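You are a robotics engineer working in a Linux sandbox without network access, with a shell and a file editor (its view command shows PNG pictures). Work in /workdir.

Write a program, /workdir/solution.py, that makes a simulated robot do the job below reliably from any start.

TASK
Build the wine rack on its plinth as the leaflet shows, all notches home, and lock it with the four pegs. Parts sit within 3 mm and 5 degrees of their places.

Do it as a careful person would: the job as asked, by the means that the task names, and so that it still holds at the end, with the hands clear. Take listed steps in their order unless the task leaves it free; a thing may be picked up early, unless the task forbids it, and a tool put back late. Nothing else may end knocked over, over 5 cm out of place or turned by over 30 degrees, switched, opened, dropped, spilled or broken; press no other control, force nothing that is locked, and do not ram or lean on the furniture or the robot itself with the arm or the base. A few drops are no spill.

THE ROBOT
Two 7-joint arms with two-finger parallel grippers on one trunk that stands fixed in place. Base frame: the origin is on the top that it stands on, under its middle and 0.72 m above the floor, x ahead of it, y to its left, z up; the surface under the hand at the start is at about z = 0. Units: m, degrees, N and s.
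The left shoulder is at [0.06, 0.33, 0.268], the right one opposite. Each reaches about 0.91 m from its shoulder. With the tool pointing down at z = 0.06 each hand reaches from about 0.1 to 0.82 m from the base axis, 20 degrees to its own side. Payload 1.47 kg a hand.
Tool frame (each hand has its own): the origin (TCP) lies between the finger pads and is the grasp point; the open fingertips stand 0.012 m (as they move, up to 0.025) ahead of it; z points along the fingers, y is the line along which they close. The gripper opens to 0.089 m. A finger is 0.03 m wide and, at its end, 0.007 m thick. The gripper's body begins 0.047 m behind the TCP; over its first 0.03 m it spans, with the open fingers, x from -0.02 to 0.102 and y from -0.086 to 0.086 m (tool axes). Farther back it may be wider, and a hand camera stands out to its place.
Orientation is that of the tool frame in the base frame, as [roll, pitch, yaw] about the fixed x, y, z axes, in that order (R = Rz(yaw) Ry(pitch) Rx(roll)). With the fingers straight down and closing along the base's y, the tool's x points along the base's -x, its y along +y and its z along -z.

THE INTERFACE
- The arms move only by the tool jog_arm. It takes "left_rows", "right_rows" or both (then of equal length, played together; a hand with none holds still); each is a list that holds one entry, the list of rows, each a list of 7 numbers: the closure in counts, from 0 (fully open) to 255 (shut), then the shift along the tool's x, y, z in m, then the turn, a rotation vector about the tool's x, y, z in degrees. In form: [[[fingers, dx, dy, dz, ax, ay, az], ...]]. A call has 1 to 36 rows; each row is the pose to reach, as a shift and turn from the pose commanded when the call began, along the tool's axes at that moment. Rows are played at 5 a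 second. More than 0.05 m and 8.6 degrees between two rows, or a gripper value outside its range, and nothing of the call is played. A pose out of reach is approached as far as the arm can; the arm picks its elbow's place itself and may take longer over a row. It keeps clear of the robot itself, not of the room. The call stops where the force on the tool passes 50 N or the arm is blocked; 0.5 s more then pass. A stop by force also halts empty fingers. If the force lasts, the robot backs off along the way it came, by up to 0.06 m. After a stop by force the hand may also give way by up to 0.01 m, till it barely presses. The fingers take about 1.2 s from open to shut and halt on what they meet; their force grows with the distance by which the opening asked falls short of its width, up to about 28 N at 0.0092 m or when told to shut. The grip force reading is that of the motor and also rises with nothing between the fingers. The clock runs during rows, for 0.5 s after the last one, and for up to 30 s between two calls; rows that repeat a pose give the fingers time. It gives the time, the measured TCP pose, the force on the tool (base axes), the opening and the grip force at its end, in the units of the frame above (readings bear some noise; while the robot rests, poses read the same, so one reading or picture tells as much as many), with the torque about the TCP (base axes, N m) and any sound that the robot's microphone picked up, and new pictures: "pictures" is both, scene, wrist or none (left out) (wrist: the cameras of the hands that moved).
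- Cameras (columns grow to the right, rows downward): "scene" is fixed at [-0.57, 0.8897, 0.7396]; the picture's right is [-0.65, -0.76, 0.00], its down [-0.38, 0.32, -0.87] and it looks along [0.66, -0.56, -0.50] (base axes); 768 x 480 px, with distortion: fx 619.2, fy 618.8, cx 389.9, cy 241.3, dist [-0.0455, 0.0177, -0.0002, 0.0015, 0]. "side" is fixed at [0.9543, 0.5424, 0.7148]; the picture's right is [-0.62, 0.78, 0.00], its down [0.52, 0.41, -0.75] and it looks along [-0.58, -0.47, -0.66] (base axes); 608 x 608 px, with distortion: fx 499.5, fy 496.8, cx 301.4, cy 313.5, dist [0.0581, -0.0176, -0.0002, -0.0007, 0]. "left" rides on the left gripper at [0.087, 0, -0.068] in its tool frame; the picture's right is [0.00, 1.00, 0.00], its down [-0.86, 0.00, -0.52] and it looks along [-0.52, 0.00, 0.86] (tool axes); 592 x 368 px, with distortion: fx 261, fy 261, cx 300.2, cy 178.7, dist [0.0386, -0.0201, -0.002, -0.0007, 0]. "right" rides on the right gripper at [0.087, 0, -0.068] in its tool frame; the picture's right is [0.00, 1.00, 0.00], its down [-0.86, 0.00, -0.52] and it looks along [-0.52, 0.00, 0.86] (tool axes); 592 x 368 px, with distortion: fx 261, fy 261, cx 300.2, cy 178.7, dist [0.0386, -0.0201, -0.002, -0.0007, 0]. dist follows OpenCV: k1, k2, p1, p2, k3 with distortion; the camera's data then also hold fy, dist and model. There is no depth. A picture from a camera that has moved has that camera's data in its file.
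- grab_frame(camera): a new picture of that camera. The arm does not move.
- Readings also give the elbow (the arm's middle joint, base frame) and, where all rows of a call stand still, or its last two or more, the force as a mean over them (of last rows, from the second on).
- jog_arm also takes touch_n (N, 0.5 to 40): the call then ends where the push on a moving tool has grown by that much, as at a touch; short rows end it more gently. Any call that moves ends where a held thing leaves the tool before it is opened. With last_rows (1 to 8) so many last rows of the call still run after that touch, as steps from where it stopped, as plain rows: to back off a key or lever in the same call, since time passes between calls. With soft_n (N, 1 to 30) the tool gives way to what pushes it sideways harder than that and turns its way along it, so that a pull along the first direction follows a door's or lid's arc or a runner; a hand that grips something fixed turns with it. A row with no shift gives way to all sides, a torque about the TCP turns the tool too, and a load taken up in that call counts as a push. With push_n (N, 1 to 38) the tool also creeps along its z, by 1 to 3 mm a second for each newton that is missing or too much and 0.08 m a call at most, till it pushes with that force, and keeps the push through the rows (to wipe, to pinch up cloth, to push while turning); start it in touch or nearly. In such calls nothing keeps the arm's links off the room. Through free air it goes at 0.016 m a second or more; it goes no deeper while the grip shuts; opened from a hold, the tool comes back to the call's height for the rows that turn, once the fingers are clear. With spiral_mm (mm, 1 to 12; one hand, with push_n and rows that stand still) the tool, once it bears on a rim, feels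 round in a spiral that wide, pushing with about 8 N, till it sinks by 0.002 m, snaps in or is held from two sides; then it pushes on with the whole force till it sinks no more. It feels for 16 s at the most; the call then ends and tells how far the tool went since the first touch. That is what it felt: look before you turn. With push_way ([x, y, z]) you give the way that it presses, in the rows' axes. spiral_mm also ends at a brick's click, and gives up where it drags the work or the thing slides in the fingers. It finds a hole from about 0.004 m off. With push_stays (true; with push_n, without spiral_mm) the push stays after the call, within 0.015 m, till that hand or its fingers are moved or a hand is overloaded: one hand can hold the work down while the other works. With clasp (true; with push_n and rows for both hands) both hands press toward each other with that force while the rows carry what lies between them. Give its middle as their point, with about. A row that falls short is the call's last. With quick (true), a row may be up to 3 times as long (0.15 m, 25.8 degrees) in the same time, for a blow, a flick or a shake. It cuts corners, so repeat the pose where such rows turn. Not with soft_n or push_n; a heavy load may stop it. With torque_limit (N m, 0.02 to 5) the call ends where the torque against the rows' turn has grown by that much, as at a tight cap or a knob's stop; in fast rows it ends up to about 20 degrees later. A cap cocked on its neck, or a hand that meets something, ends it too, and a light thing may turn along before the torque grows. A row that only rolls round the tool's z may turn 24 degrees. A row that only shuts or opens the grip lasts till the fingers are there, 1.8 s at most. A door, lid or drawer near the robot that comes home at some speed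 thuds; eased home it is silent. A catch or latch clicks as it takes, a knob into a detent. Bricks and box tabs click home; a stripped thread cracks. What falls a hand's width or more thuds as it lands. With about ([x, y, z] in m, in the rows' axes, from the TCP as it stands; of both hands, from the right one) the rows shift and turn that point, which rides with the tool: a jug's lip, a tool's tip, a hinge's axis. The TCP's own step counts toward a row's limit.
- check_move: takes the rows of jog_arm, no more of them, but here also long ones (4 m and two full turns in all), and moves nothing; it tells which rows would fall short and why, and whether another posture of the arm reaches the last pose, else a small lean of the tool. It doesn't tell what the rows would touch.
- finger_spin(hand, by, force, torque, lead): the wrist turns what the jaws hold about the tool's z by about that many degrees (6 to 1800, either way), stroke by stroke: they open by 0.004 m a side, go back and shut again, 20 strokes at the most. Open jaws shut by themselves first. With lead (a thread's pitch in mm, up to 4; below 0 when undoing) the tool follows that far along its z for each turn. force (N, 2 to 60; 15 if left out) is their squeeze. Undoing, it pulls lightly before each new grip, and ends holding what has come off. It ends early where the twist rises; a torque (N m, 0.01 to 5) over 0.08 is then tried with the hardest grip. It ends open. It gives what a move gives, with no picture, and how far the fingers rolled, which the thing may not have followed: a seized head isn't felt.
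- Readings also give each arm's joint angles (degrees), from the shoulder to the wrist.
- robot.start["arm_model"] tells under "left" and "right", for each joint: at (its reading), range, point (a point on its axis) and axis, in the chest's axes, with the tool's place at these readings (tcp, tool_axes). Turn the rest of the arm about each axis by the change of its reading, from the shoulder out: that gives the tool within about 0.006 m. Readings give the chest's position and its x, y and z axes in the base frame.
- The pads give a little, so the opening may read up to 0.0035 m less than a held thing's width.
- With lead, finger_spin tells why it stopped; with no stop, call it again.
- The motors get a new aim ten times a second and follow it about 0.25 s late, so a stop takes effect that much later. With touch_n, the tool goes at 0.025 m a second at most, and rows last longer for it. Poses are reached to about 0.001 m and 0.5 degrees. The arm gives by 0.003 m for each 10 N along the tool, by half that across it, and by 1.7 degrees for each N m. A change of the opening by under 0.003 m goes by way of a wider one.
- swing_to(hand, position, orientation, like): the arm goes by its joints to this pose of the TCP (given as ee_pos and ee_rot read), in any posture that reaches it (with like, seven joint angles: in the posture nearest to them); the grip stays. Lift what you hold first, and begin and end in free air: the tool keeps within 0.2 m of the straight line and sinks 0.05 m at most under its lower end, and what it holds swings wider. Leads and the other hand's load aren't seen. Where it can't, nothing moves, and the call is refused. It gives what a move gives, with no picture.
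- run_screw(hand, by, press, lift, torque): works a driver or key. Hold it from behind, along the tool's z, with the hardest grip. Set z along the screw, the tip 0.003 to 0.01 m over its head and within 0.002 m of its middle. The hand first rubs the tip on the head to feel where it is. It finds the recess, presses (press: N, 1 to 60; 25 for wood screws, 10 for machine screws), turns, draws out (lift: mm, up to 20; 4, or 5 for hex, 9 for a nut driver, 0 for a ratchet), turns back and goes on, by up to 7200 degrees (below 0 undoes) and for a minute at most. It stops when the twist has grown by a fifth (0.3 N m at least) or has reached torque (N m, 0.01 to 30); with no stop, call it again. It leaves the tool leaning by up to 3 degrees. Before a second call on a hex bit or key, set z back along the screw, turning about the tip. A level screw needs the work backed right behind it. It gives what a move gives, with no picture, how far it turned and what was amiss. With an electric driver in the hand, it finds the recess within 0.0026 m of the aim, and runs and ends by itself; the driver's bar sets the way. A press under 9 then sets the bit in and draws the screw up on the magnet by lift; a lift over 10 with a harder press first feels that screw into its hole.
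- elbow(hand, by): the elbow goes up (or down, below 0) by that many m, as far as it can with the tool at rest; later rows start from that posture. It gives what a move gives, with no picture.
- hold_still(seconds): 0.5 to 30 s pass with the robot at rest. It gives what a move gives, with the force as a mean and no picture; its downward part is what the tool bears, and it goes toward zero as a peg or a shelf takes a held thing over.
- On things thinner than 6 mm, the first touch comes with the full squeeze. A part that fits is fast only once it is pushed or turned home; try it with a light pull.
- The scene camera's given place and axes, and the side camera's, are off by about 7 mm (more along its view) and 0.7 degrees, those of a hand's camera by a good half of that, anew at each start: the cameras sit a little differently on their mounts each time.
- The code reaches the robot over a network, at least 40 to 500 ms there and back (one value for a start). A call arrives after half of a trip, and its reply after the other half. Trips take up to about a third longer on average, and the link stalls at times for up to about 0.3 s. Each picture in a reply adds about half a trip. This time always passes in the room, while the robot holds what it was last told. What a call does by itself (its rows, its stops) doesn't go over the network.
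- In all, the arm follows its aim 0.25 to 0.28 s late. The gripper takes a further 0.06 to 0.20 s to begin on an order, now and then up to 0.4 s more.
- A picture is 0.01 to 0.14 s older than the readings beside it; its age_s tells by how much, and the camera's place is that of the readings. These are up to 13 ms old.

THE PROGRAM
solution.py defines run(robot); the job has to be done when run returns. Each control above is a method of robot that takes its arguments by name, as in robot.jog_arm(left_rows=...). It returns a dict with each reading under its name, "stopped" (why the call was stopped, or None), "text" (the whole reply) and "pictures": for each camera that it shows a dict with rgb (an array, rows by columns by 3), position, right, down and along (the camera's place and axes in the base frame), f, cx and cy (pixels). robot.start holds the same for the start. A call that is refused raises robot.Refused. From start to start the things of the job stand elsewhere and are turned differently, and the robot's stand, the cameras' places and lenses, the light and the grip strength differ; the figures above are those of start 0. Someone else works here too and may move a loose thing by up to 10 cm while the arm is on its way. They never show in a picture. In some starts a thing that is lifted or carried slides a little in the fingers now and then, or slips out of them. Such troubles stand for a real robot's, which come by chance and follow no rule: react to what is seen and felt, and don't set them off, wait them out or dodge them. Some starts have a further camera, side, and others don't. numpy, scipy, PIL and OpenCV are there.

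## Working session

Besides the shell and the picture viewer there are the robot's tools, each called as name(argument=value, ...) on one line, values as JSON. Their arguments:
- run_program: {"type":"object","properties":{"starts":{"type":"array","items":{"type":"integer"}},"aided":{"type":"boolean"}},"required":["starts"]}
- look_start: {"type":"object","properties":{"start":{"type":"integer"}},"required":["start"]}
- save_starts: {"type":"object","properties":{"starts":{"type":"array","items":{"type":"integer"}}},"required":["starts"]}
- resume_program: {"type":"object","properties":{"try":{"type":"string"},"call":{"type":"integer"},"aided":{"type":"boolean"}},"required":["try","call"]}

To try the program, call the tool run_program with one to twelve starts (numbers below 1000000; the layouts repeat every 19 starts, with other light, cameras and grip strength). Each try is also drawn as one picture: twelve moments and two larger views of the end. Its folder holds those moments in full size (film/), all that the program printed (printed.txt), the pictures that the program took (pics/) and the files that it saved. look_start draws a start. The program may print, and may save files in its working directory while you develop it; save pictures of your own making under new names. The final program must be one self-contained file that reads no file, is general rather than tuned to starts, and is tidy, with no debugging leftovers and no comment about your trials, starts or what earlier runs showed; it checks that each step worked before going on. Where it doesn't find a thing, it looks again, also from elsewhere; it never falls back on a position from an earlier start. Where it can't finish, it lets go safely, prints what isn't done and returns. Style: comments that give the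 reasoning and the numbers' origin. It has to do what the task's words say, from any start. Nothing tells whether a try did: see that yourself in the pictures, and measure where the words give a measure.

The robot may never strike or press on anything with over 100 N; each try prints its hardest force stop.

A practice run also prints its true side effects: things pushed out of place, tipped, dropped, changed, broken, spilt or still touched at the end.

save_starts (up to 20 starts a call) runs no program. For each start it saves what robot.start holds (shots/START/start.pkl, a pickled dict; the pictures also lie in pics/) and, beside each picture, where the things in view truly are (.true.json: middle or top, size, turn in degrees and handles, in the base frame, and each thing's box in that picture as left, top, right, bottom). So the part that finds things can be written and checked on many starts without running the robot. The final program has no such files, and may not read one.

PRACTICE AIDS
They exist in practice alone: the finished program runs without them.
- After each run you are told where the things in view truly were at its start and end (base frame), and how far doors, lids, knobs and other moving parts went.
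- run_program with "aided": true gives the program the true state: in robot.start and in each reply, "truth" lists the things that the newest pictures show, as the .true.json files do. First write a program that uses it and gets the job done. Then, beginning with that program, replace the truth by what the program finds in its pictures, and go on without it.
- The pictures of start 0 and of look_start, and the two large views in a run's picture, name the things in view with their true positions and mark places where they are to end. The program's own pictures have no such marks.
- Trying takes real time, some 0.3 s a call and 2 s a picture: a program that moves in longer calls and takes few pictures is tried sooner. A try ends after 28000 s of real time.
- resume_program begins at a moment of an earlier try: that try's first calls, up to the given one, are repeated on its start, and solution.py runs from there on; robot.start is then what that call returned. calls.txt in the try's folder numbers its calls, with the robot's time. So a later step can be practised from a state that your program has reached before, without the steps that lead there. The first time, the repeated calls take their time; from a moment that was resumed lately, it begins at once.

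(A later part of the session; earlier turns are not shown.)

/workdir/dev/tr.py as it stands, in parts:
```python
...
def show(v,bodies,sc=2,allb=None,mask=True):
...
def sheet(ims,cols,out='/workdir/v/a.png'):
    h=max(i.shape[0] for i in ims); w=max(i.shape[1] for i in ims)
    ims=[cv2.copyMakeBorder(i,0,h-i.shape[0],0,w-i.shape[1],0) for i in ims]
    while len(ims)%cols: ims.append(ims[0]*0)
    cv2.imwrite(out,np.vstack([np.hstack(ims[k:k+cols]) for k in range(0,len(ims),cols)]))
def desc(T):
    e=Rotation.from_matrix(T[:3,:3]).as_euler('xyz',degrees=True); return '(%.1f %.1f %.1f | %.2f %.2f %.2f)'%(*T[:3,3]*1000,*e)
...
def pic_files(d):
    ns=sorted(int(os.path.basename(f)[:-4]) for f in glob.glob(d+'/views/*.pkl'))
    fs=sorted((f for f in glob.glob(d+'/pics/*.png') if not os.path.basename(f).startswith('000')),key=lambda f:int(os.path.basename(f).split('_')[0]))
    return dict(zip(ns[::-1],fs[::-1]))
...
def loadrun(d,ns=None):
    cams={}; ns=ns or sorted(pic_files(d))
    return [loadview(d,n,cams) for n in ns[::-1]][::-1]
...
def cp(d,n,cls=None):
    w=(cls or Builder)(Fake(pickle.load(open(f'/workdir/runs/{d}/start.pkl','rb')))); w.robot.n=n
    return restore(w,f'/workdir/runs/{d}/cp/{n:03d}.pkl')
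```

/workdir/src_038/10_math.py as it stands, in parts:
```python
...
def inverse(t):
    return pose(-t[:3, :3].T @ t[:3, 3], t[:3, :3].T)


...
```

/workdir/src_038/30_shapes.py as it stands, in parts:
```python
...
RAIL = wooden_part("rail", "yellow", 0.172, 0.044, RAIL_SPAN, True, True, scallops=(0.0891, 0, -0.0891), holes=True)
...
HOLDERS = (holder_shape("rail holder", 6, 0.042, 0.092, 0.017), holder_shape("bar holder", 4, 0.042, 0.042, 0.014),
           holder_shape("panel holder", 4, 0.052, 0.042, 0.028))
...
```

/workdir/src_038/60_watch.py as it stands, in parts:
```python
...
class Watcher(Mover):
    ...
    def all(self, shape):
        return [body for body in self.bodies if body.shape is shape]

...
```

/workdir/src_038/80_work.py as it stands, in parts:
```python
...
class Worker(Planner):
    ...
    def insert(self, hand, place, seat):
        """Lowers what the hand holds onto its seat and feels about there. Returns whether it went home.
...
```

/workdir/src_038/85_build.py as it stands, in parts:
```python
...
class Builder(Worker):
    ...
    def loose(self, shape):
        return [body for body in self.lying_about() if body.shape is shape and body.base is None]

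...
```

```bash
cd /workdir && sed -n 95,125p runs/038_start99/log.txt | cut -c1-220; echo ...; sed -n 425,560p runs/038_start99/log.txt | grep -v -E " hop | review " | cut -c1-200
```

```text
 195.0 #104    hop right [ 32.  11.  -0. 120.  29.  60. 140.] [  4.   5.  -0. 120.  14.  61.  67.] [ 10.  -0. -10.   0.   1.   0.  -1.]
 197.5 #105    hop right [  4.   5.  -0. 120.  14.  61.  67.] [-24.  -2.  -0. 119.  -2.  63.  -6.] [ 23.  -0. -23.  -0.  -1.   0.   1.]
 199.0 #106    hop right [-24.  -2.  -0. 119.  -2.  63.  -6.] [-25.   8.  -0. 129.  -2.  43.  -6.] [ 2. -0. -2.  0.  0.  0. -0.]
 199.0 #107   measure runner 0.763 75 0.600 (-0.3 0.2 -0.1 | 0.11 -0.02 -0.01)
 200.4 #109   measure runner 0.758 147 0.584 (-0.0 0.1 -0.0 | 0.16 0.07 -0.02)
 204.5 #111   down None (0.4 -0.7 -0.0 | 0.01 -0.21 -0.18) [-0.3 -0.4  0.8]
 206.2 #112   shut 0.014 28.300 (0.6 -1.0 -0.2 | -0.09 -0.31 -0.28) [0.6 0.1 0.5]
 207.5 #113   lift None 0.014 [ 0.6 -0.1 -1.1] -0.026
 210.2 #114   lift None 0.014 [-0.2 -0.1  0.4] -0.019
 210.2 #114 == checkpoint 0 cpu 35
 210.2 #114 fit right runner (-148.0 0.0 13.0 | 0.00 0.00 90.00) [ 52.1903   8.7245   0.     132.4865  -0.0389  39.1388  -9.7227]
 212.1 #115    hop right [-23.  10.  -2. 129.  -1.  41.  -7.] [-25.  -1.  -0. 121.  -1.  60.  -7.] [ 2.  0. -2. -0. -0.  0.  0.]
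 213.6 #116    hop right [-25.  -1.  -0. 121.  -1.  60.  -7.] [  1.  -1.   0. 122.  -1.  60.  -8.] [-10.  -0.  10.   0.   1.   0.  -0.]
 215.8 #117    hop right [  1.  -1.   0. 122.  -1.  60.  -8.] [ 52.   9.   0. 132.  -0.  39. -10.] [-2.  0.  2.  0. -0.  0.  0.]
 225.2 #118    hop left [ -29.   12.   -1.  110.    0.   58. -100.] [ 28. -25.  -1. 122.  -6.  50. -70.] [-0.  0.  0. -0.  0.  0. -0.]
 229.9 #119    hop left [ 28. -25.  -1. 122.  -6.  50. -70.] [ 86. -63.   0. 134. -12.  42. -40.] [ -66.   19.   11.  -32. -114. -110.  127.]
       TROUBLE the left arm did not get to its posture: None
 231.4 #120    hop left [  19.  -44.   11.  102. -126.  -68.   87.] [  21.  -33.   10.   97. -108.  -46.   79.] [-1.  0.  1. -1. -0. -1.  1.]
 232.8 #121    hop left [  21.  -33.   10.   97. -108.  -46.   79.] [ 22. -21.   9.  92. -90. -24.  72.] [-3.  0.  2. -1. -2. -1.  3.]
 234.1 #122    hop left [ 22. -21.   9.  92. -90. -24.  72.] [ 23. -10.   7.  87. -72.  -2.  64.] [-1. -0.  1. -0.  0. -0.  0.]
 235.4 #123    hop left [ 23. -10.   7.  87. -72.  -2.  64.] [ 25.   1.   6.  82. -55.  21.  56.] [-2.  0.  2. -0.  0.  0. -0.]
 236.8 #124    hop left [ 25.   1.   6.  82. -55.  21.  56.] [ 26.  12.   4.  77. -37.  43.  48.] [-4.  0.  5. -0. -1.  0.  0.]
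 238.1 #125    hop left [ 26.  12.   4.  77. -37.  43.  48.] [ 28.  23.   3.  72. -19.  65.  40.] [-0. -0.  0.  0. -0. -0.  0.]
 239.8 #126    hop left [ 28.  23.   3.  72. -19.  65.  40.] [ 30.  45.   0.  62.  17. 110.  25.] [-0. -0.  1.  0. -0. -0.  0.]
 239.8 #126   watched True [ 30.   45.2   0.9  62.8  16.2 109.2  24.8]
 239.8 #128   measure plinth 0.804 71 0.784 (-0.2 -0.1 0.0 | -0.05 -0.08 -0.17)
 239.8 #128   measure runner 0.737 89 0.724 (1.1 0.2 -0.2 | 0.20 -0.29 0.17)
 239.8 #128   measure runner 0.699 138 0.688 (-0.1 -0.2 0.1 | 0.12 0.02 -0.17)
 239.8 #128   in hand (-0.4 0.0 35.3 | 180.00 0.31 0.00) (0.6 -0.0 35.4 | -179.68 0.58 0.00)
 243.8 #131   creep (0.2 0.1 10.0 | 0.16 -0.06 -0.38) [-0.4  0.1 -0.9] [0.02 0.01 0.01]
 246.3 #132   sink (0.2 -0.1 -0.0 | 0.06 -0.16 -0.18) [-0.1 -0.4  0.8] [ 0.04 -0.05  0.07] True
...
 700.7 #406 == checkpoint 11 cpu 102
 700.7 #406 take right rail at (0.203, 0.284, 0.029) 2.676 (-5.2 0.0 32.6 | 180.00 -12.00 0.00) 0.030 (202.5 284.2 6.5 | 1.30 0.03 84.89)
 711.9 #412   measure rail 0.795 116 0.650 (0.2 -0.2 -0.0 | -0.33 -0.04 -0.13)
 713.9 #414   measure rail 0.808 190 0.673 (-0.0 -0.3 -0.0 | -0.42 0.03 0.05)
 717.9 #416   down None (-0.5 0.5 0.1 | 0.09 0.02 -0.31) [-0.7 -0.1  0.8]
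 719.5 #417   shut 0.014 27.900 (-0.5 0.7 0.1 | -0.09 0.02 0.09) [0.7 0.  0.3]
 720.8 #418   lift stopped in row 3 (right hand): the force on the tool changed by as much as was asked; the commanded pose now lies on the row's line, as far along as the tool got 0.014 [-0.1 -0.6  0
       TROUBLE the rail at (0.204, 0.284, 0.029) is caught on something
 724.6 #421 == checkpoint 11 cpu 104
 767.3 #446   fell home? 10 0.000 0 0.500 (0.0 0.0 0.0 | 0.00 0.00 0.00)
 767.3 #446 again rail 0.797 831 0.737 (203.3 283.9 6.3 | 0.40 0.06 84.56)
 767.3 #446   rack 8 0.722 38 0.698 1.867
 767.3 #446   rack 9 0.000 0 0.500 -0.500
 767.3 #446   rack 11 0.000 0 0.500 -0.500
 767.3 #446 == checkpoint 11 cpu 107
 767.3 #446 take left rail at (0.203, 0.284, 0.028) 27.051 (130.2 -2.0 38.4 | 167.74 -11.73 -177.47) 0.034 (203.3 283.9 6.3 | 0.39 0.06 84.56)
 784.0 #452   measure rail 0.770 92 0.658 (0.3 0.4 -0.1 | 0.13 -0.04 -0.05)
 785.5 #454   measure rail 0.756 160 0.651 (0.1 -0.0 -0.2 | 0.05 -0.08 0.01)
 789.4 #456   down None (0.6 0.7 1.6 | -0.12 -0.09 -0.25) [0.2 0.6 0. ]
 791.1 #457   shut 0.017 27.600 (0.2 -2.6 -0.2 | 1.44 -0.14 0.44) [ 8.2 -4.2 -1.1]
 792.7 #458   lift stopped in row 3 (left hand): the force on the tool changed by as much as was asked; the commanded pose now lies on the row's line, as far along as the tool got 0.014 [ 0.6 -1.9  3.
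       TROUBLE the rail at (0.207, 0.284, 0.034) is caught on something
 797.1 #461 == checkpoint 11 cpu 112
 834.8 #484   fell home? 10 0.000 0 0.500 (0.0 0.0 0.0 | 0.00 0.00 0.00)
 834.8 #484 again rail 0.781 743 0.722 (202.0 284.1 7.5 | 8.66 0.34 83.76)
 834.8 #484   rack 8 0.716 40 0.649 1.573
 834.8 #484   rack 9 0.000 0 0.500 -0.500
 834.8 #484   rack 11 0.000 0 0.500 -0.500
 834.8 #484 == checkpoint 11 cpu 114
 834.8 #484 take left rail at (0.205, 0.284, 0.029) 21.714 (130.2 -0.0 38.6 | 180.00 -12.00 180.00) 0.030 (202.1 284.1 7.5 | 8.59 0.34 83.77)
 842.9 #487   measure rail 0.811 67 0.676 (0.2 0.2 -0.1 | -0.02 -0.02 -0.02)
 844.4 #489   measure rail 0.794 132 0.682 (-0.1 -0.3 -0.1 | -0.06 -0.02 0.02)
 848.3 #491   down None (-0.1 -0.5 -0.8 | -0.09 0.03 -0.03) [ 0.6 -0.2  0.4]
 850.0 #492   shut 0.014 28.200 (0.4 -0.4 -0.8 | 0.07 0.01 0.17) [-0.4 -0.2  0.8]
 851.3 #493   lift stopped in row 3 (left hand): the force on the tool changed by as much as was asked; the commanded pose now lies on the row's line, as far along as the tool got 0.014 [-0.4 -1.6  3.
       TROUBLE the rail at (0.206, 0.284, 0.030) is caught on something
 855.1 #496 == checkpoint 11 cpu 117
 894.6 #521   fell home? 10 0.000 0 0.500 (0.0 0.0 0.0 | 0.00 0.00 0.00)
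 894.6 #521 again rail 0.792 724 0.747 (202.3 284.2 7.6 | 8.10 0.47 83.13)
 894.6 #521   rack 8 0.738 39 0.697 1.568
 894.6 #521   rack 9 0.000 0 0.500 -0.500
 894.6 #521   rack 11 0.000 0 0.500 -0.500
 894.6 #521 == checkpoint 11 cpu 119
 894.6 #521 take left rail at (0.205, 0.284, 0.029) 17.314 (-125.0 0.0 36.1 | 180.00 0.00 180.00) 0.030 (202.3 284.1 7.6 | 8.10 0.47 83.13)
 908.2 #527   measure rail 0.767 120 0.543 (0.5 -0.3 -0.0 | -0.15 -0.22 -0.09)
 909.6 #529   measure rail 0.768 207 0.556 (0.4 -0.0 -0.1 | -0.12 -0.20 0.01)
 913.6 #531   down None (-0.1 -0.4 -0.1 | 0.14 -0.05 -0.11) [ 0.1 -0.4 -0.6]
 915.2 #532   shut 0.014 28.000 (-0.1 -0.2 0.0 | 0.14 -0.10 0.28) [-2.5 -1.5 -0.3]
 916.5 #533   lift None 0.014 [ 0.2  0.7 -1.6] 0.221
 918.6 #534   lift None 0.014 [ 2.4  7.5 -3.2] 0.035
 918.6 #534 == checkpoint 11 cpu 122
```

View /workdir/runs/038_start99/film.png

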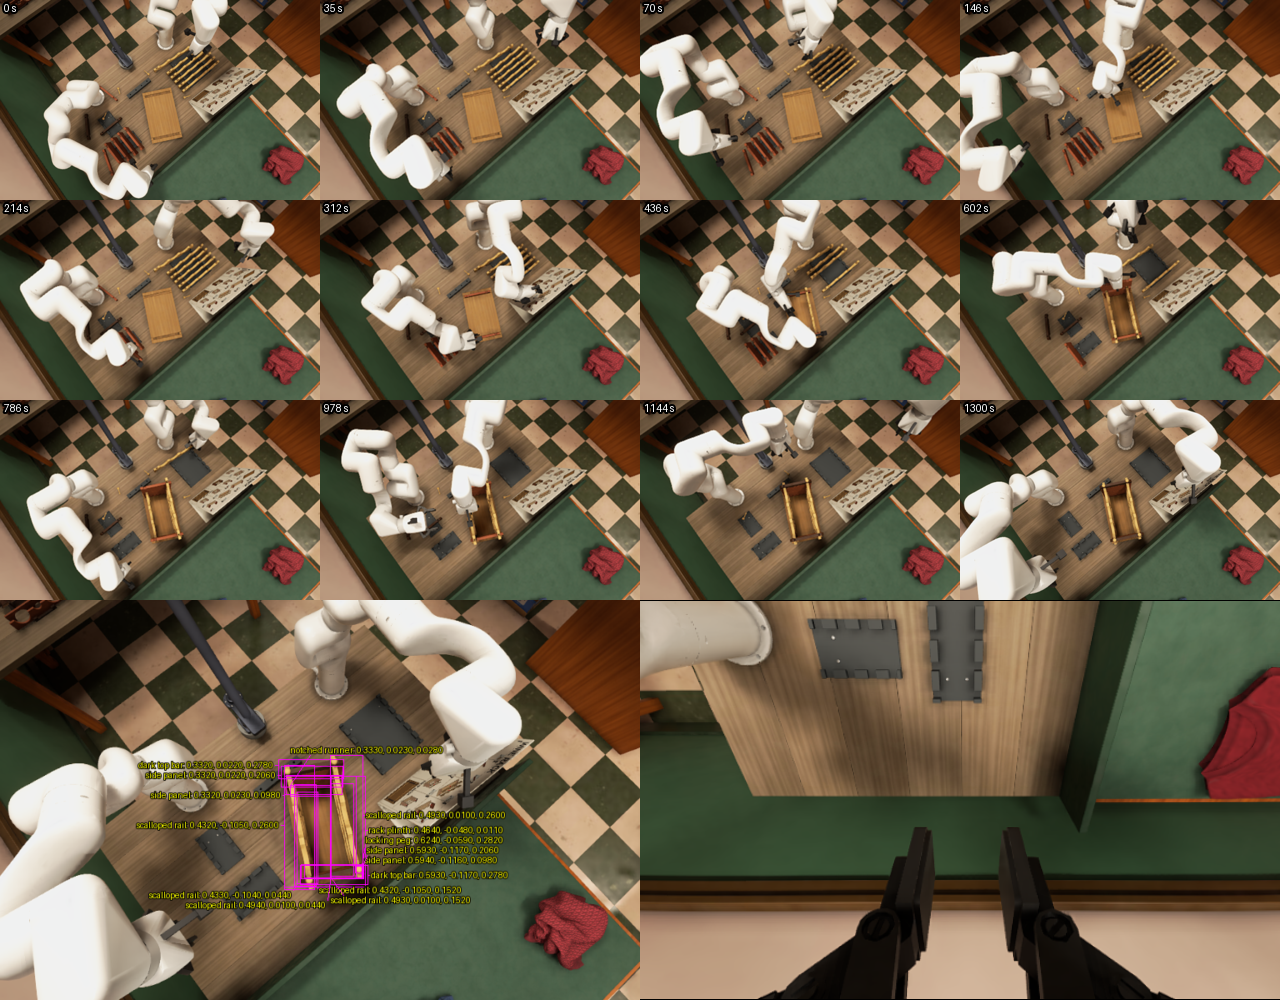

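```bash
cd /workdir && grep -E "^ *[0-9.]+ #(418|458|493|533|534) +lift" runs/038_start99/log.txt | sed 's/stopped in row.*tool got//' ; echo; grep -h "lift stopped" runs/0*/log.txt | sed 's/stopped in row \([0-9]*\).*tool got/ROW \1/' | head -40; echo; grep -l "is caught" runs/*/log.txt; sed -n 105,175p runs/038_start105/log.txt | grep -v -E " hop | review " | sed 's/stopped in row \([0-9]*\).*tool got/ROW \1/' | cut -c1-200
```

```text
 720.8 #418   lift  0.014 [-0.1 -0.6  0.3] 0.082
 792.7 #458   lift  0.014 [ 0.6 -1.9  3.8] 0.069
 851.3 #493   lift  0.014 [-0.4 -1.6  3.1] -0.051
 916.5 #533   lift None 0.014 [ 0.2  0.7 -1.6] 0.221
 918.6 #534   lift None 0.014 [ 2.4  7.5 -3.2] 0.035

 719.2 #342   lift ROW 3 0.014 [-0.4 -0.5  0.5] -0.073
 720.6 #343   lift ROW 2 0.014 [-0.4  0.5 -0.1] -0.113
 771.6 #366   lift ROW 3 0.014 [0.  0.6 0.5] -0.056
 773.1 #367   lift ROW 3 0.014 [-1.2 -0.4 -0.1] -0.032
 928.7 #483   lift ROW 3 0.014 [ 0.1 -0.4  0.8] -0.153
 777.0 #444   lift ROW 3 0.014 [-3.3 -1.7  0.1] 0.004
 850.1 #481   lift ROW 3 0.014 [2.5 3.4 7.5] 0.116
 720.8 #418   lift ROW 3 0.014 [-0.1 -0.6  0.3] 0.082
 792.7 #458   lift ROW 3 0.014 [ 0.6 -1.9  3.8] 0.069
 851.3 #493   lift ROW 3 0.014 [-0.4 -1.6  3.1] -0.051

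runs/021_start23/log.txt
runs/022_start42/log.txt
runs/038_start105/log.txt
runs/038_start99/log.txt
 209.6 #106   measure runner 0.722 81 0.490 (1.4 -0.3 -0.6 | 0.05 -0.27 0.08)
 210.9 #108   measure runner 0.728 152 0.502 (-0.8 0.1 -0.7 | 0.22 0.17 -0.02)
 214.5 #110   down None (-0.3 -0.1 1.4 | -0.13 0.01 -0.29) [ 0.2 -0.5  0.9]
 216.2 #111   shut 0.014 27.900 (0.3 0.6 0.5 | -0.05 0.01 -0.11) [-0.2 -0.3 -1.1]
 217.4 #112   lift None 0.014 [-2.2  0.3 -4.9] -0.370
       TROUBLE the runner at (0.173, -0.265, 0.017) is caught on something
 221.2 #115 == checkpoint 1 cpu 82
 270.3 #144   fell home? 1 0.000 0 0.500 (0.0 0.0 0.0 | 0.00 0.00 0.00)
 270.3 #144 again runner 0.707 358 0.607 (173.3 -264.7 0.1 | -0.62 -0.00 -0.33)
 270.3 #144   rack 0 0.652 176 0.537 1.063
 270.3 #144 == checkpoint 1 cpu 92
 270.3 #144 take left runner at (0.173, -0.264, 0.015) 26.399 (-26.8 8.0 40.3 | -153.50 -10.77 174.68) 0.039 (173.4 -264.7 0.1 | -0.63 -0.01 -0.34)
 300.9 #153   measure runner 0.682 102 0.533 (-0.3 -0.0 -0.4 | -0.10 0.22 -0.12)
 302.9 #155   measure runner 0.650 202 0.490 (-0.0 -0.0 -0.3 | -0.05 -0.11 0.06)
 306.4 #157   down out of reach (-0.0 -1.1 -7.3 | 0.13 0.02 -0.20) [-0.1 -0.1 -0.3]
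       TROUBLE the fingers did not get to the runner at (0.173, -0.264, 0.014): out of reach
 306.4 #157 == checkpoint 1 cpu 108
 306.4 #157 take right runner at (0.173, -0.264, 0.014) 24.999 (-1.3 0.0 39.1 | 180.00 36.00 0.00) 0.030 (173.0 -264.7 -0.6 | -0.78 0.10 -0.40)
 328.6 #163   measure runner 0.732 71 0.470 (-0.7 -0.4 -0.1 | 0.19 0.31 -0.05)
```

```bash
cd /workdir && for r in 021_start23 022_start42; do echo == $r; grep -E "take .* rail|lift|TROUBLE|again" runs/$r/log.txt | sed 's/stopped in row \([0-9]*\).*tool got/ROW \1/' | awk '/is caught/{for(i=NR-3;i<NR;i++)print a[i]; print; n=8; next} n>0{print; n--} {a[NR]=$0}' | cut -c1-190; done; ls runs | grep -E "start(4|23|42|61|80|99)$"
```

```text
== 021_start23
 881.5 #455   lift None 0.014 [-0.4 -0.3 -1.4] -0.020
 908.9 #472 take right rail at (0.207, 0.283, 0.028) 2.409 (-44.5 0.0 36.1 | 180.00 0.00 0.00) 0.030 (206.8 283.5 5.8 | 0.91 -0.02 83.88)
 928.7 #483   lift ROW 3 0.014 [ 0.1 -0.4  0.8] -0.153
       TROUBLE the rail at (0.204, 0.283, 0.028) is caught on something
 979.4 #511 take left rail at (0.204, 0.283, 0.028) 16.953 (-130.2 0.0 38.6 | 180.00 -12.00 0.00) 0.030 (203.7 283.2 6.2 | 0.61 0.08 84.52)
1008.1 #523   lift None 0.014 [  2.4  -2.6 -11.2] 0.272
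1010.5 #524   lift None 0.014 [  7.    5.6 -16.6] 0.075
1034.8 #535 take right rail at (0.216, 0.190, 0.022) 1.579 (0.0 0.0 30.1 | 180.00 0.00 0.00) 0.030 (216.2 189.7 -0.2 | 0.05 -0.29 179.89)
1058.6 #548   lift None 0.014 [ 0.2  0.1 -1.2] 0.030
1061.0 #549   lift None 0.014 [-0.7 -0.1 -2.2] -0.010
1107.2 #575   lift None 0.013 [ 0.8  0.3 -0.7] 0.010
1109.4 #576   lift None 0.013 [ 0.4  0.1 -1.1] -0.020
== 022_start42
 731.9 #417   lift None 0.014 [ 0.4  0.8 -1.8] -0.030
 755.7 #432 take right rail at (0.204, 0.284, 0.028) 2.433 (-5.2 0.0 32.6 | 180.00 -12.00 0.00) 0.030 (203.1 284.5 6.3 | 1.38 -0.06 84.88)
 777.0 #444   lift ROW 3 0.014 [-3.3 -1.7  0.1] 0.004
       TROUBLE the rail at (0.204, 0.284, 0.029) is caught on something
 819.0 #469 take left rail at (0.204, 0.284, 0.028) 29.791 (-106.4 1.2 38.8 | -162.38 -46.63 167.00) 0.034 (204.0 284.3 6.0 | -0.55 0.11 -95.48)
 850.1 #481   lift ROW 3 0.014 [2.5 3.4 7.5] 0.116

 819.0 #469 take left rail at (0.204, 0.284, 0.028) 29.791 (-106.4 1.2 38.8 | -162.38 -46.63 167.00) 0.034 (204.0 284.3 6.0 | -0.55 0.11 -95.48)
 850.1 #481   lift ROW 3 0.014 [2.5 3.4 7.5] 0.116
       TROUBLE the rail at (0.207, 0.285, 0.029) is caught on something
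 881.2 #501 take left rail at (0.206, 0.284, 0.029) 17.160 (-125.0 0.0 36.1 | 180.00 0.00 180.00) 0.030 (202.7 284.5 7.3 | 9.53 0.32 83.73)
 905.7 #511   lift None 0.014 [  3.6   2.4 -10.1] 0.210
 908.0 #512   lift None 0.015 [ 2.6  9.1 -9.2] -0.637
 928.8 #523 take left rail at (0.297, 0.550, 0.022) 2.433 (5.2 -0.0 32.6 | 180.00 -12.00 180.00) 0.030 (297.3 549.7 -0.4 | 0.10 -0.36 0.06)
 942.0 #531   lift None 0.014 [ 0.1 -0.2 -1.1] 0.030
 944.3 #532   lift None 0.014 [-0.1  0.1 -1.3] -0.030
 989.3 #560   lift None 0.014 [-0.2  0.1 -1.3] 0.050
 991.5 #561   lift None 0.014 [ 0.5 -0.6 -0.5] 0.020
006_start4
008_start4
011_start4
013_start4
014_start4
015_start4
017_start4
018_start4
021_start23
022_start42
038_start99
```

```bash
cd /workdir; cat dev/tr.py | head -80
```

```text
# dev: truth bodies and logs
import json,glob,pickle,sys,numpy as np
sys.path.insert(0,'/workdir/dev')
import k
from k import *
SH={'dark top bar':BAR,'notched runner':RUNNER,'rack plinth':PLINTH,'scalloped rail':RAIL,'side panel':PANEL}
def things(s):
    seen={}
    for f in glob.glob(f'/workdir/shots/{s%19}/pics/*.true.json'):
        for t in json.load(open(f))['things']: seen[(t['name'],tuple(t['centre']))]=t
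    return list(seen.values())
def truth(s):
    tr=things(s); out=[]
    for t in tr:
        if t['name'] in SH:
            sh=SH[t['name']]; c=t['centre']; out.append(Body(sh,flat(c[0],c[1],c[2]-t['size'][2]/2,t['yaw'])))
    p=np.array([t['centre'] for t in tr if t['name']=='side panel']).mean(0); famB=[t['yaw'] for t in tr if t['name']=='side panel'][0]!=0
    T=flat(p[0],p[1],0,180*famB)@shift(-0.469,0.365,0)
    out+=[Body(BENCH,T@flat(0.336,-0.05,0,-90)),Body(LEAFLET,T@flat(0.526,0.3335,0,-90)),Body(BLOCK,T@flat(0.213,-0.05,0,90)),
      Body(HOLDERS[0],T@flat(0.329,0.34,0,0)),Body(HOLDERS[1],T@flat(0.279,-0.365,0,0)),Body(HOLDERS[2],T@flat(0.469,-0.365,0,90))]
    return out
class Fake:
    Refused=RuntimeError
    def __init__(s,start): s.start=start
def mover(s,cls=None): return (cls or Mover)(Fake(pickle.load(open(f'/workdir/shots/{s%19}/start.pkl','rb'))))
def load(s,files=None):
    m=mover(s); cams={h:Camera() for h in HANDS}; views=[]
    for f in files or [f'/workdir/runs/006_start{s}/log.pkl']:
      for l in pickle.load(open(f,'rb')):
        h,r,p=l[:3]; m.last=r; n=len(m.arm_balls[h][1])
        v=View(p,cams[h],m.tool(h),m.gap(h),np.vstack([m.fixed,m.balls_now(other(h)),m.balls_now(h)[:n-6]])); v.hand=h; v.tag=l[3] if len(l)>3 else ''; v.rgb=p['rgb']; views.append(v)
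    for h in HANDS:
        vs=[v for v in views if v.hand==h]
        if vs: cams[h].learn_table(vs)
    return m,cams,views
def show(v,bodies,sc=2,allb=None,mask=True):
    im=cv2.resize(v.rgb[...,::-1] if hasattr(v,'rgb') else (v.smooth>>8).astype(np.uint8)[...,::-1],None,fx=sc,fy=sc,interpolation=cv2.INTER_CUBIC)
    if mask:
        cs=cv2.findContours(cv2.resize(v.clear,None,fx=sc,fy=sc,interpolation=0),cv2.RETR_LIST,cv2.CHAIN_APPROX_NONE)[0]; cv2.drawContours(im,cs,-1,(255,100,0),1)
    for b in bodies:
        o=Outline(v,b,allb or bodies)
        if len(o.marks)<1: continue
        o.measure(3); w,sure=o.wanted(np.zeros(12),0.7)
        for p,s_ in zip(v.project(o.marks[:,:3],b.pose)[0],sure):
            cv2.circle(im,tuple(int(x) for x in ((p+0.5)*sc-0.5)*16),12 if sc<3 else 20,(0,255,0) if s_>0.5 else (255,0,255),-1,cv2.LINE_AA,4)
    return im
def sheet(ims,cols,out='/workdir/v/a.png'):
    h=max(i.shape[0] for i in ims); w=max(i.shape[1] for i in ims)
    ims=[cv2.copyMakeBorder(i,0,h-i.shape[0],0,w-i.shape[1],0) for i in ims]
    while len(ims)%cols: ims.append(ims[0]*0)
    cv2.imwrite(out,np.vstack([np.hstack(ims[k:k+cols]) for k in range(0,len(ims),cols)]))
def desc(T):
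    e=Rotation.from_matrix(T[:3,:3]).as_euler('xyz',degrees=True); return '(%.1f %.1f %.1f | %.2f %.2f %.2f)'%(*T[:3,3]*1000,*e)
def orth(v,T,ur,vr,s=4,grid=10,gain=1.0,gam=1.0):
    U,V=np.meshgrid(np.arange(ur[0],ur[1],1/s),np.arange(vr[1],vr[0],-1/s))
    q=v.project(np.stack([U,V,0*U],-1)/1000,T)[0].astype(np.float32)
    im=cv2.remap((v.rgb if hasattr(v,'rgb') else (v.smooth>>8).astype(np.uint8))[...,::-1].copy(),q[...,0],q[...,1],cv2.INTER_CUBIC)
    im=np.clip(255*(im/255.*gain)**gam,0,255).astype(np.uint8); ov=im.copy()
    for a in range(int(np.ceil(ur[0]/grid))*grid,ur[1],grid):
        x=int(round((a-ur[0])*s));cv2.line(ov,(x,0),(x,9999),(255,255,0),1);cv2.putText(im,str(a),(x+2,10),0,0.35,(255,255,255),1)
    for a in range(int(np.ceil(vr[0]/grid))*grid,vr[1],grid):
        y=int(round((vr[1]-a)*s));cv2.line(ov,(0,y),(9999,y),(255,255,0),1);cv2.putText(im,str(a),(2,y-2),0,0.35,(255,255,255),1)
    return cv2.addWeighted(im,0.8,ov,0.2,0)
def load0():
    m,cams,views=load(0,['runs/006_start0/log.pkl','runs/003_start0/log.pkl','runs/004_start0/log.pkl']); B=truth(0)
    P,E=pickle.load(open('/workdir/dev/fit0.pkl','rb'))
    for b,(n,T) in zip(B,P): b.pose=T
    for h in HANDS: cams[h].error=E[h]
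    return m,cams,views,B
def edge_errors(pairs,shapes,far=0.3):
    # pairs: (view, bodies)
    acc={}
    for v,B in pairs:
        for b in B:
            if b.shape not in shapes: continue
            o=Outline(v,b,B)
            if len(o.marks)<4: continue
            o.measure(3); w,sure=o.wanted(np.zeros(12),1.5)
            for mk,r,wi,si in zip(o.marks,o.rows,w,sure):
                if np.linalg.norm(apply(b.pose,mk[:3])-v.eye)>far or si<0.4: continue
```

```bash
cd /workdir && sed -n 80,140p dev/tr.py; cat dev/x_common.py; cat dev/x_build.py; cat dev/x_multi.py; ls runs/038_start99/cp | tr '\n' ' '
```

```text
                if np.linalg.norm(apply(b.pose,mk[:3])-v.eye)>far or si<0.4: continue
                p=mk[:3].copy(); d=mk[3:6]; sg=np.where(p<0,-1,1); sg[2]=1
                p=p*sg; d=d*sg; ax=np.argmax(abs(d))
                key=(b.shape.name,'xyz'[ax] if abs(d[ax])>0.999 else 'o',*[(int(round(p[i]*1e3)) if i!=ax else -1) if abs(d[ax])>0.999 else int(round(p[i]*100))*10 for i in range(3)])
                acc.setdefault(key,[]).append(np.r_[r[:3]*sg/1000,wi])
    for key in sorted(acc):
        A=np.array(acc[key])
        if len(A)<12: continue
        N=A[:,:3].T@A[:,:3]+np.eye(3)*0.02*len(A); x=np.linalg.solve(N,A[:,:3].T@A[:,3])
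        print(key,len(A),x.round(2),'rms %.2f'%np.std(A[:,3]-A[:,:3]@x))
SHAPES={s.name:s for s in list(KIT)+[BENCH]}
def lay(s): return [Body(SHAPES[n],T) for n,T in pickle.load(open(f'/workdir/dev/lay/{s%19}.pkl','rb'))]
import functools,os
@functools.lru_cache
def pic_files(d):
    ns=sorted(int(os.path.basename(f)[:-4]) for f in glob.glob(d+'/views/*.pkl'))
    fs=sorted((f for f in glob.glob(d+'/pics/*.png') if not os.path.basename(f).startswith('000')),key=lambda f:int(os.path.basename(f).split('_')[0]))
    return dict(zip(ns[::-1],fs[::-1]))
def loadview(d,n,cams=None):
    import os
    x=pickle.load(open(f'{d}/views/{n:03d}.pkl','rb')); v=View.__new__(View); v.__dict__.update({k:y for k,y in x.items() if k!='clear'})
    f=pic_files(d)[n]; v.rgb=cv2.imread(f)[...,::-1].copy()
    v.smooth=cv2.GaussianBlur(v.rgb.astype(np.uint16)*256,(0,0),0.7); v._cells=None
    v.free=cv2.imdecode(x['free'],0) if 'free' in x else 255*np.unpackbits(x['clear'])[:v.rgb.shape[0]*v.rgb.shape[1]].reshape(v.rgb.shape[:2])
    if cams is not None and v.hand in cams: v.camera=cams[v.hand]
    else:
        v.camera=Camera(); v.camera.error,v.camera.table,m=x['cam']; v.camera.given=[m]; v.camera.known=True
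        if cams is not None: cams[v.hand]=v.camera
    v.B=[Body(SHAPES[n_],T) for n_,T in x['bodies']]
    return v
def loadrun(d,ns=None):
    cams={}; ns=ns or sorted(pic_files(d))
    return [loadview(d,n,cams) for n in ns[::-1]][::-1]
def crop(v,p,half=40,sc=4,bodies=(),allb=None):
    im=show(v,bodies,sc,allb,mask=False); c=v.project(np.array([p]))[0][0]*sc
    im=cv2.getRectSubPix(im,(2*half*sc,2*half*sc),tuple(map(float,c))); cv2.putText(im,'#%s'%getattr(v,'n',''),(4,14),0,0.5,(0,255,255),1); return im

def top(B,S=260,x0=-0.15,y0=0.85,W=1.7,H=1.25):
    im=np.full((int(H*S),int(W*S),3),255,np.uint8)
    px=lambda p:np.c_[(y0-p[:,1])*S,(H+x0-p[:,0])*S]
    col={'yellow':(40,190,230),'red':(40,60,200),'brown':(40,60,90),'grey':(150,150,150),'white':(230,210,190),'table':(215,230,240)}
    for b in sorted(B,key=lambda b:(b.shape is not BENCH,b.shape.colour!='grey',b.shape is not PLINTH,b.shape is PEG)):
        for i,c in enumerate(apply(b.pose,box_corners(b.shape.boxes))):
            cc=col[b.shape.colour] if b.shape is not PEG else (255,0,0)
            if b.shape is BENCH and i: cc=(120,200,120)
            if b.shape is BENCH and i==3: continue
            cv2.fillConvexPoly(im,cv2.convexHull((px(c)*16).astype(np.int32)),cc,cv2.LINE_AA,4)
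    for y in (.33,-.33):
        c=tuple(px(np.array([[.06,y]]))[0].astype(int).tolist()); cv2.circle(im,c,int(.055*S),(0,0,0),-1); cv2.circle(im,c,int(.71*S),(0,0,0),1)
    cv2.circle(im,tuple(px(np.array([[0,0.]]))[0].astype(int).tolist()),int(.06*S),(0,0,0),-1)
    return im

class _P(pickle.Pickler):
    def __init__(s,f): super().__init__(f); s.objs=[]
    def persistent_id(s,o):
        if isinstance(o,Shape): return ('s',o.name)
        if isinstance(o,Place): return ('p',o.number)
        if isinstance(o,(Body,Camera)):
            if not any(o is x for x in s.objs): s.objs.append(o)
            return (type(o).__name__,[o is x for x in s.objs].index(True))
class _U(pickle.Unpickler):

import pickle,time,os,traceback
def desc(T):
    e=Rotation.from_matrix(T[:3,:3]).as_euler('xyz',degrees=True); return '(%.1f %.1f %.1f | %.2f %.2f %.2f)'%(*T[:3,3]*1000,*e)
LOG=open('log.txt','w',buffering=1)
def fmt(x):
    if isinstance(x,np.ndarray): return desc(x) if x.shape==(4,4) else np.array2string(x,precision=4,suppress_small=True)
    if isinstance(x,(float,np.floating)): return '%.3f'%x
    if isinstance(x,(tuple,list)): return '['+' '.join(fmt(a) for a in x)+']'
    return str(x)
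class Counted:
    def __init__(s,r,n=0):
        s.r=r; s.n=n; s.Refused=r.Refused; s.start=dict(r.start)
    def __getattr__(s,name):
        if name.startswith('__'): raise AttributeError(name)
        f=getattr(s.r,name)
        def call(**kw):
            s.n+=1; return f(**kw)
        return call
def note(self,*w): LOG.write('%6.1f #%d %s\n'%(self.last['clock'],self.robot.n,' '.join(fmt(x) for x in w)))
Watcher.note=note
Mover.force=lambda self,hand: np.array(self.last[hand+"_wrist_force"],float)
_trouble=Trouble.__init__
def _tinit(self,*a): LOG.write('       TROUBLE %s\n'%a); _trouble(self,*a)
Trouble.__init__=_tinit
os.makedirs('views',exist_ok=True)
_look=Watcher.look
def look(self,hand):
    v=_look(self,hand); v.n=self.robot.n; v.hand=hand
    d={k:x for k,x in v.__dict__.items() if k not in('camera','smooth','_cells','free')}; d['free']=cv2.imencode('.png',v.free)[1]
    c=v.camera; d['cam']=(c.error,c.table,c.mount); d['bodies']=[(b.shape.name,b.pose) for b in self.bodies if b.shape.colour]
    d['last']={k:x for k,x in self.last.items() if k not in('pictures','text','arm_model')}
    d['held']={h:x and (self.bodies.index(x[0]),x[1]) for h,x in self.held.items()}
    pickle.dump(d,open('views/%03d.pkl'%v.n,'wb')); return v
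Watcher.look=look
SHAPES={s.name:s for s in list(KIT)+[BENCH]}
class _P(pickle.Pickler):
    def __init__(s,f): super().__init__(f); s.objs=[]
    def persistent_id(s,o):
        if isinstance(o,Shape): return ('s',o.name)
        if isinstance(o,Place): return ('p',o.number)
        if isinstance(o,(Body,Camera)):
            if not any(o is x for x in s.objs): s.objs.append(o)
            return (type(o).__name__,[o is x for x in s.objs].index(True))
class _U(pickle.Unpickler):
    def __init__(s,f): super().__init__(f); s.objs={}
    def persistent_load(s,p):
        if p[0]=='s': return SHAPES[p[1]]
        if p[0]=='p': return PLACES[p[1]]
        c=globals()[p[0]]; return s.objs.setdefault(p[1],c.__new__(c))
SKIP=('robot','arms','arm_balls','fixed','barred','views','last')
def checkpoint(w):
    os.makedirs('cp',exist_ok=True)
    d={k:x for k,x in w.__dict__.items() if k not in SKIP}; d['last']={k:x for k,x in w.last.items() if k not in('pictures','arm_model')}
    with open('cp/%03d.pkl'%w.robot.n,'wb') as f:
        p=_P(f); p.dump(d); i=0
        while i<len(p.objs): p.dump(p.objs[i].__dict__); i+=1
    w.note('== checkpoint',len(w.built),'cpu',round(time.process_time()))
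def restore(w,path):
    with open(path,'rb') as f:
        u=_U(f); d=u.load(); i=0
        while i<len(u.objs): x=u.load(); u.objs[i].__dict__.update(x); i+=1
    w.__dict__.update(d); w.views=[]; w.rounds=d.get('rounds',1); return w
def begin(robot,resume):
    if resume:
        r=Counted(robot,resume[1]); r.start=dict(pickle.load(open('/workdir/runs/%s/start.pkl'%resume[0],'rb')))
    else: r=Counted(robot)
    pickle.dump({k:x for k,x in r.start.items() if k!='pictures'},open('start.pkl','wb'))
    w=Builder(r)
    if resume: restore(w,'/workdir/runs/%s/cp/%03d.pkl'%tuple(resume))
    else: w.survey()
    return w
RESUME=None
_advance=Builder.advance
def advance(self):
    checkpoint(self); return _advance(self)
Builder.advance=advance
def run(robot):
    w=begin(robot,RESUME)
    try: w.build()
    except Trouble as e: print('GAVE UP',e)
    checkpoint(w); w.finish()
    print(len(w.built),w.last['clock'],round(time.process_time()))
RESUMES=[('028_start90',198),('028_start83',545),('028_start91',727)]
UNTIL={'028_start90':5,'028_start83':11,'028_start91':11}
def which(robot):
    best=None
    for r,n in RESUMES:
        w=Builder.__new__(Builder); restore(w,'/workdir/runs/%s/cp/%03d.pkl'%(r,n))
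        d=sum(np.linalg.norm(np.subtract(w.last[h+'_ee_pos'],robot.start[h+'_ee_pos'])) for h in HANDS)
        if best is None or d<best[0]: best=d,(r,n)
    print(best); return best[1]
_advance=Builder.advance
class Done(Exception): pass
def advance(self):
    checkpoint(self)
    if len(self.built)>=self.until: raise Done()
    return _advance(self)
Builder.advance=advance
def run(robot):
    R=which(robot); w=begin(robot,R); w.until=UNTIL.get(R[0],99)
    try: w.build()
    except Trouble as e: print('GAVE UP',e)
    except Done: return print('done so far')
    checkpoint(w); w.finish()
    print(len(w.built),w.last['clock'],round(time.process_time()))
102.pkl 114.pkl 136.pkl 149.pkl 167.pkl 181.pkl 194.pkl 205.pkl 219.pkl 230.pkl 246.pkl 255.pkl 273.pkl 284.pkl 297.pkl 308.pkl 322.pkl 333.pkl 351.pkl 361.pkl 375.pkl 389.pkl 406.pkl 421.pkl 446.pkl 461.pkl 484.pkl 496.pkl 521.pkl 534.pkl 545.pkl 554.pkl 570.pkl 581.pkl 595.pkl 606.pkl 625.pkl 638.pkl 657.pkl 671.pkl 688.pkl 702.pkl 719.pkl 731.pkl 748.pkl 
```

```bash
cd /workdir && sed -n 140,175p dev/tr.py; cat > /tmp/a.py <<'E'
import sys; sys.path.insert(0,'/workdir/dev')
from tr import *
w=cp('038_start99',446)
h=w.all(HOLDERS[0])[0]
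for r in w.loose(RAIL): print(r, desc(inverse(h.pose)@r.pose))
print(h, HOLDERS[0].boxes[:4])
r=[r for r in w.loose(RAIL)][0]
vs=loadrun('runs/038_start99',[n for n in pic_files('runs/038_start99') if 421<n<=446 or n in (412,414,527,529)])
sheet([show(v,[],1,mask=False) for v in vs],3)
E
python3 /tmp/a.py
```

```text
class _U(pickle.Unpickler):
    def __init__(s,f): super().__init__(f); s.objs={}
    def persistent_load(s,p):
        if p[0]=='s': return SHAPES[p[1]]
        if p[0]=='p': return PLACES[p[1]]
        c=globals()[p[0]]; return s.objs.setdefault(p[1],c.__new__(c))
SKIP=('robot','arms','arm_balls','fixed','barred','views','last')
def checkpoint(w):
    os.makedirs('cp',exist_ok=True)
    d={k:x for k,x in w.__dict__.items() if k not in SKIP}; d['last']={k:x for k,x in w.last.items() if k not in('pictures','arm_model')}
    with open('cp/%03d.pkl'%w.robot.n,'wb') as f:
        p=_P(f); p.dump(d); i=0
        while i<len(p.objs): p.dump(p.objs[i].__dict__); i+=1
    w.note('== checkpoint',len(w.built),'cpu',round(time.process_time()))
def restore(w,path):
    with open(path,'rb') as f:
        u=_U(f); d=u.load(); i=0
        while i<len(u.objs): x=u.load(); u.objs[i].__dict__.update(x); i+=1
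    w.__dict__.update(d); w.views=[]; w.rounds=d.get('rounds',1); return w

def cp(d,n,cls=None):
    w=(cls or Builder)(Fake(pickle.load(open(f'/workdir/runs/{d}/start.pkl','rb')))); w.robot.n=n
    return restore(w,f'/workdir/runs/{d}/cp/{n:03d}.pkl')
rail at (0.203, 0.284, 0.028) (-125.0 -55.7 6.0 | 0.41 -0.04 84.51)
rail holder at (0.328, 0.340, 0.009) [[[-0.121   0.121 ]
  [-0.1     0.1   ]
  [ 0.      0.006 ]]

 [[-0.121  -0.1132]
  [-0.1    -0.084 ]
  [ 0.006   0.017 ]]

 [[-0.121  -0.1132]
  [ 0.084   0.1   ]
  [ 0.006   0.017 ]]

 [[-0.0968 -0.0712]
  [-0.1    -0.084 ]
  [ 0.006   0.017 ]]]
```

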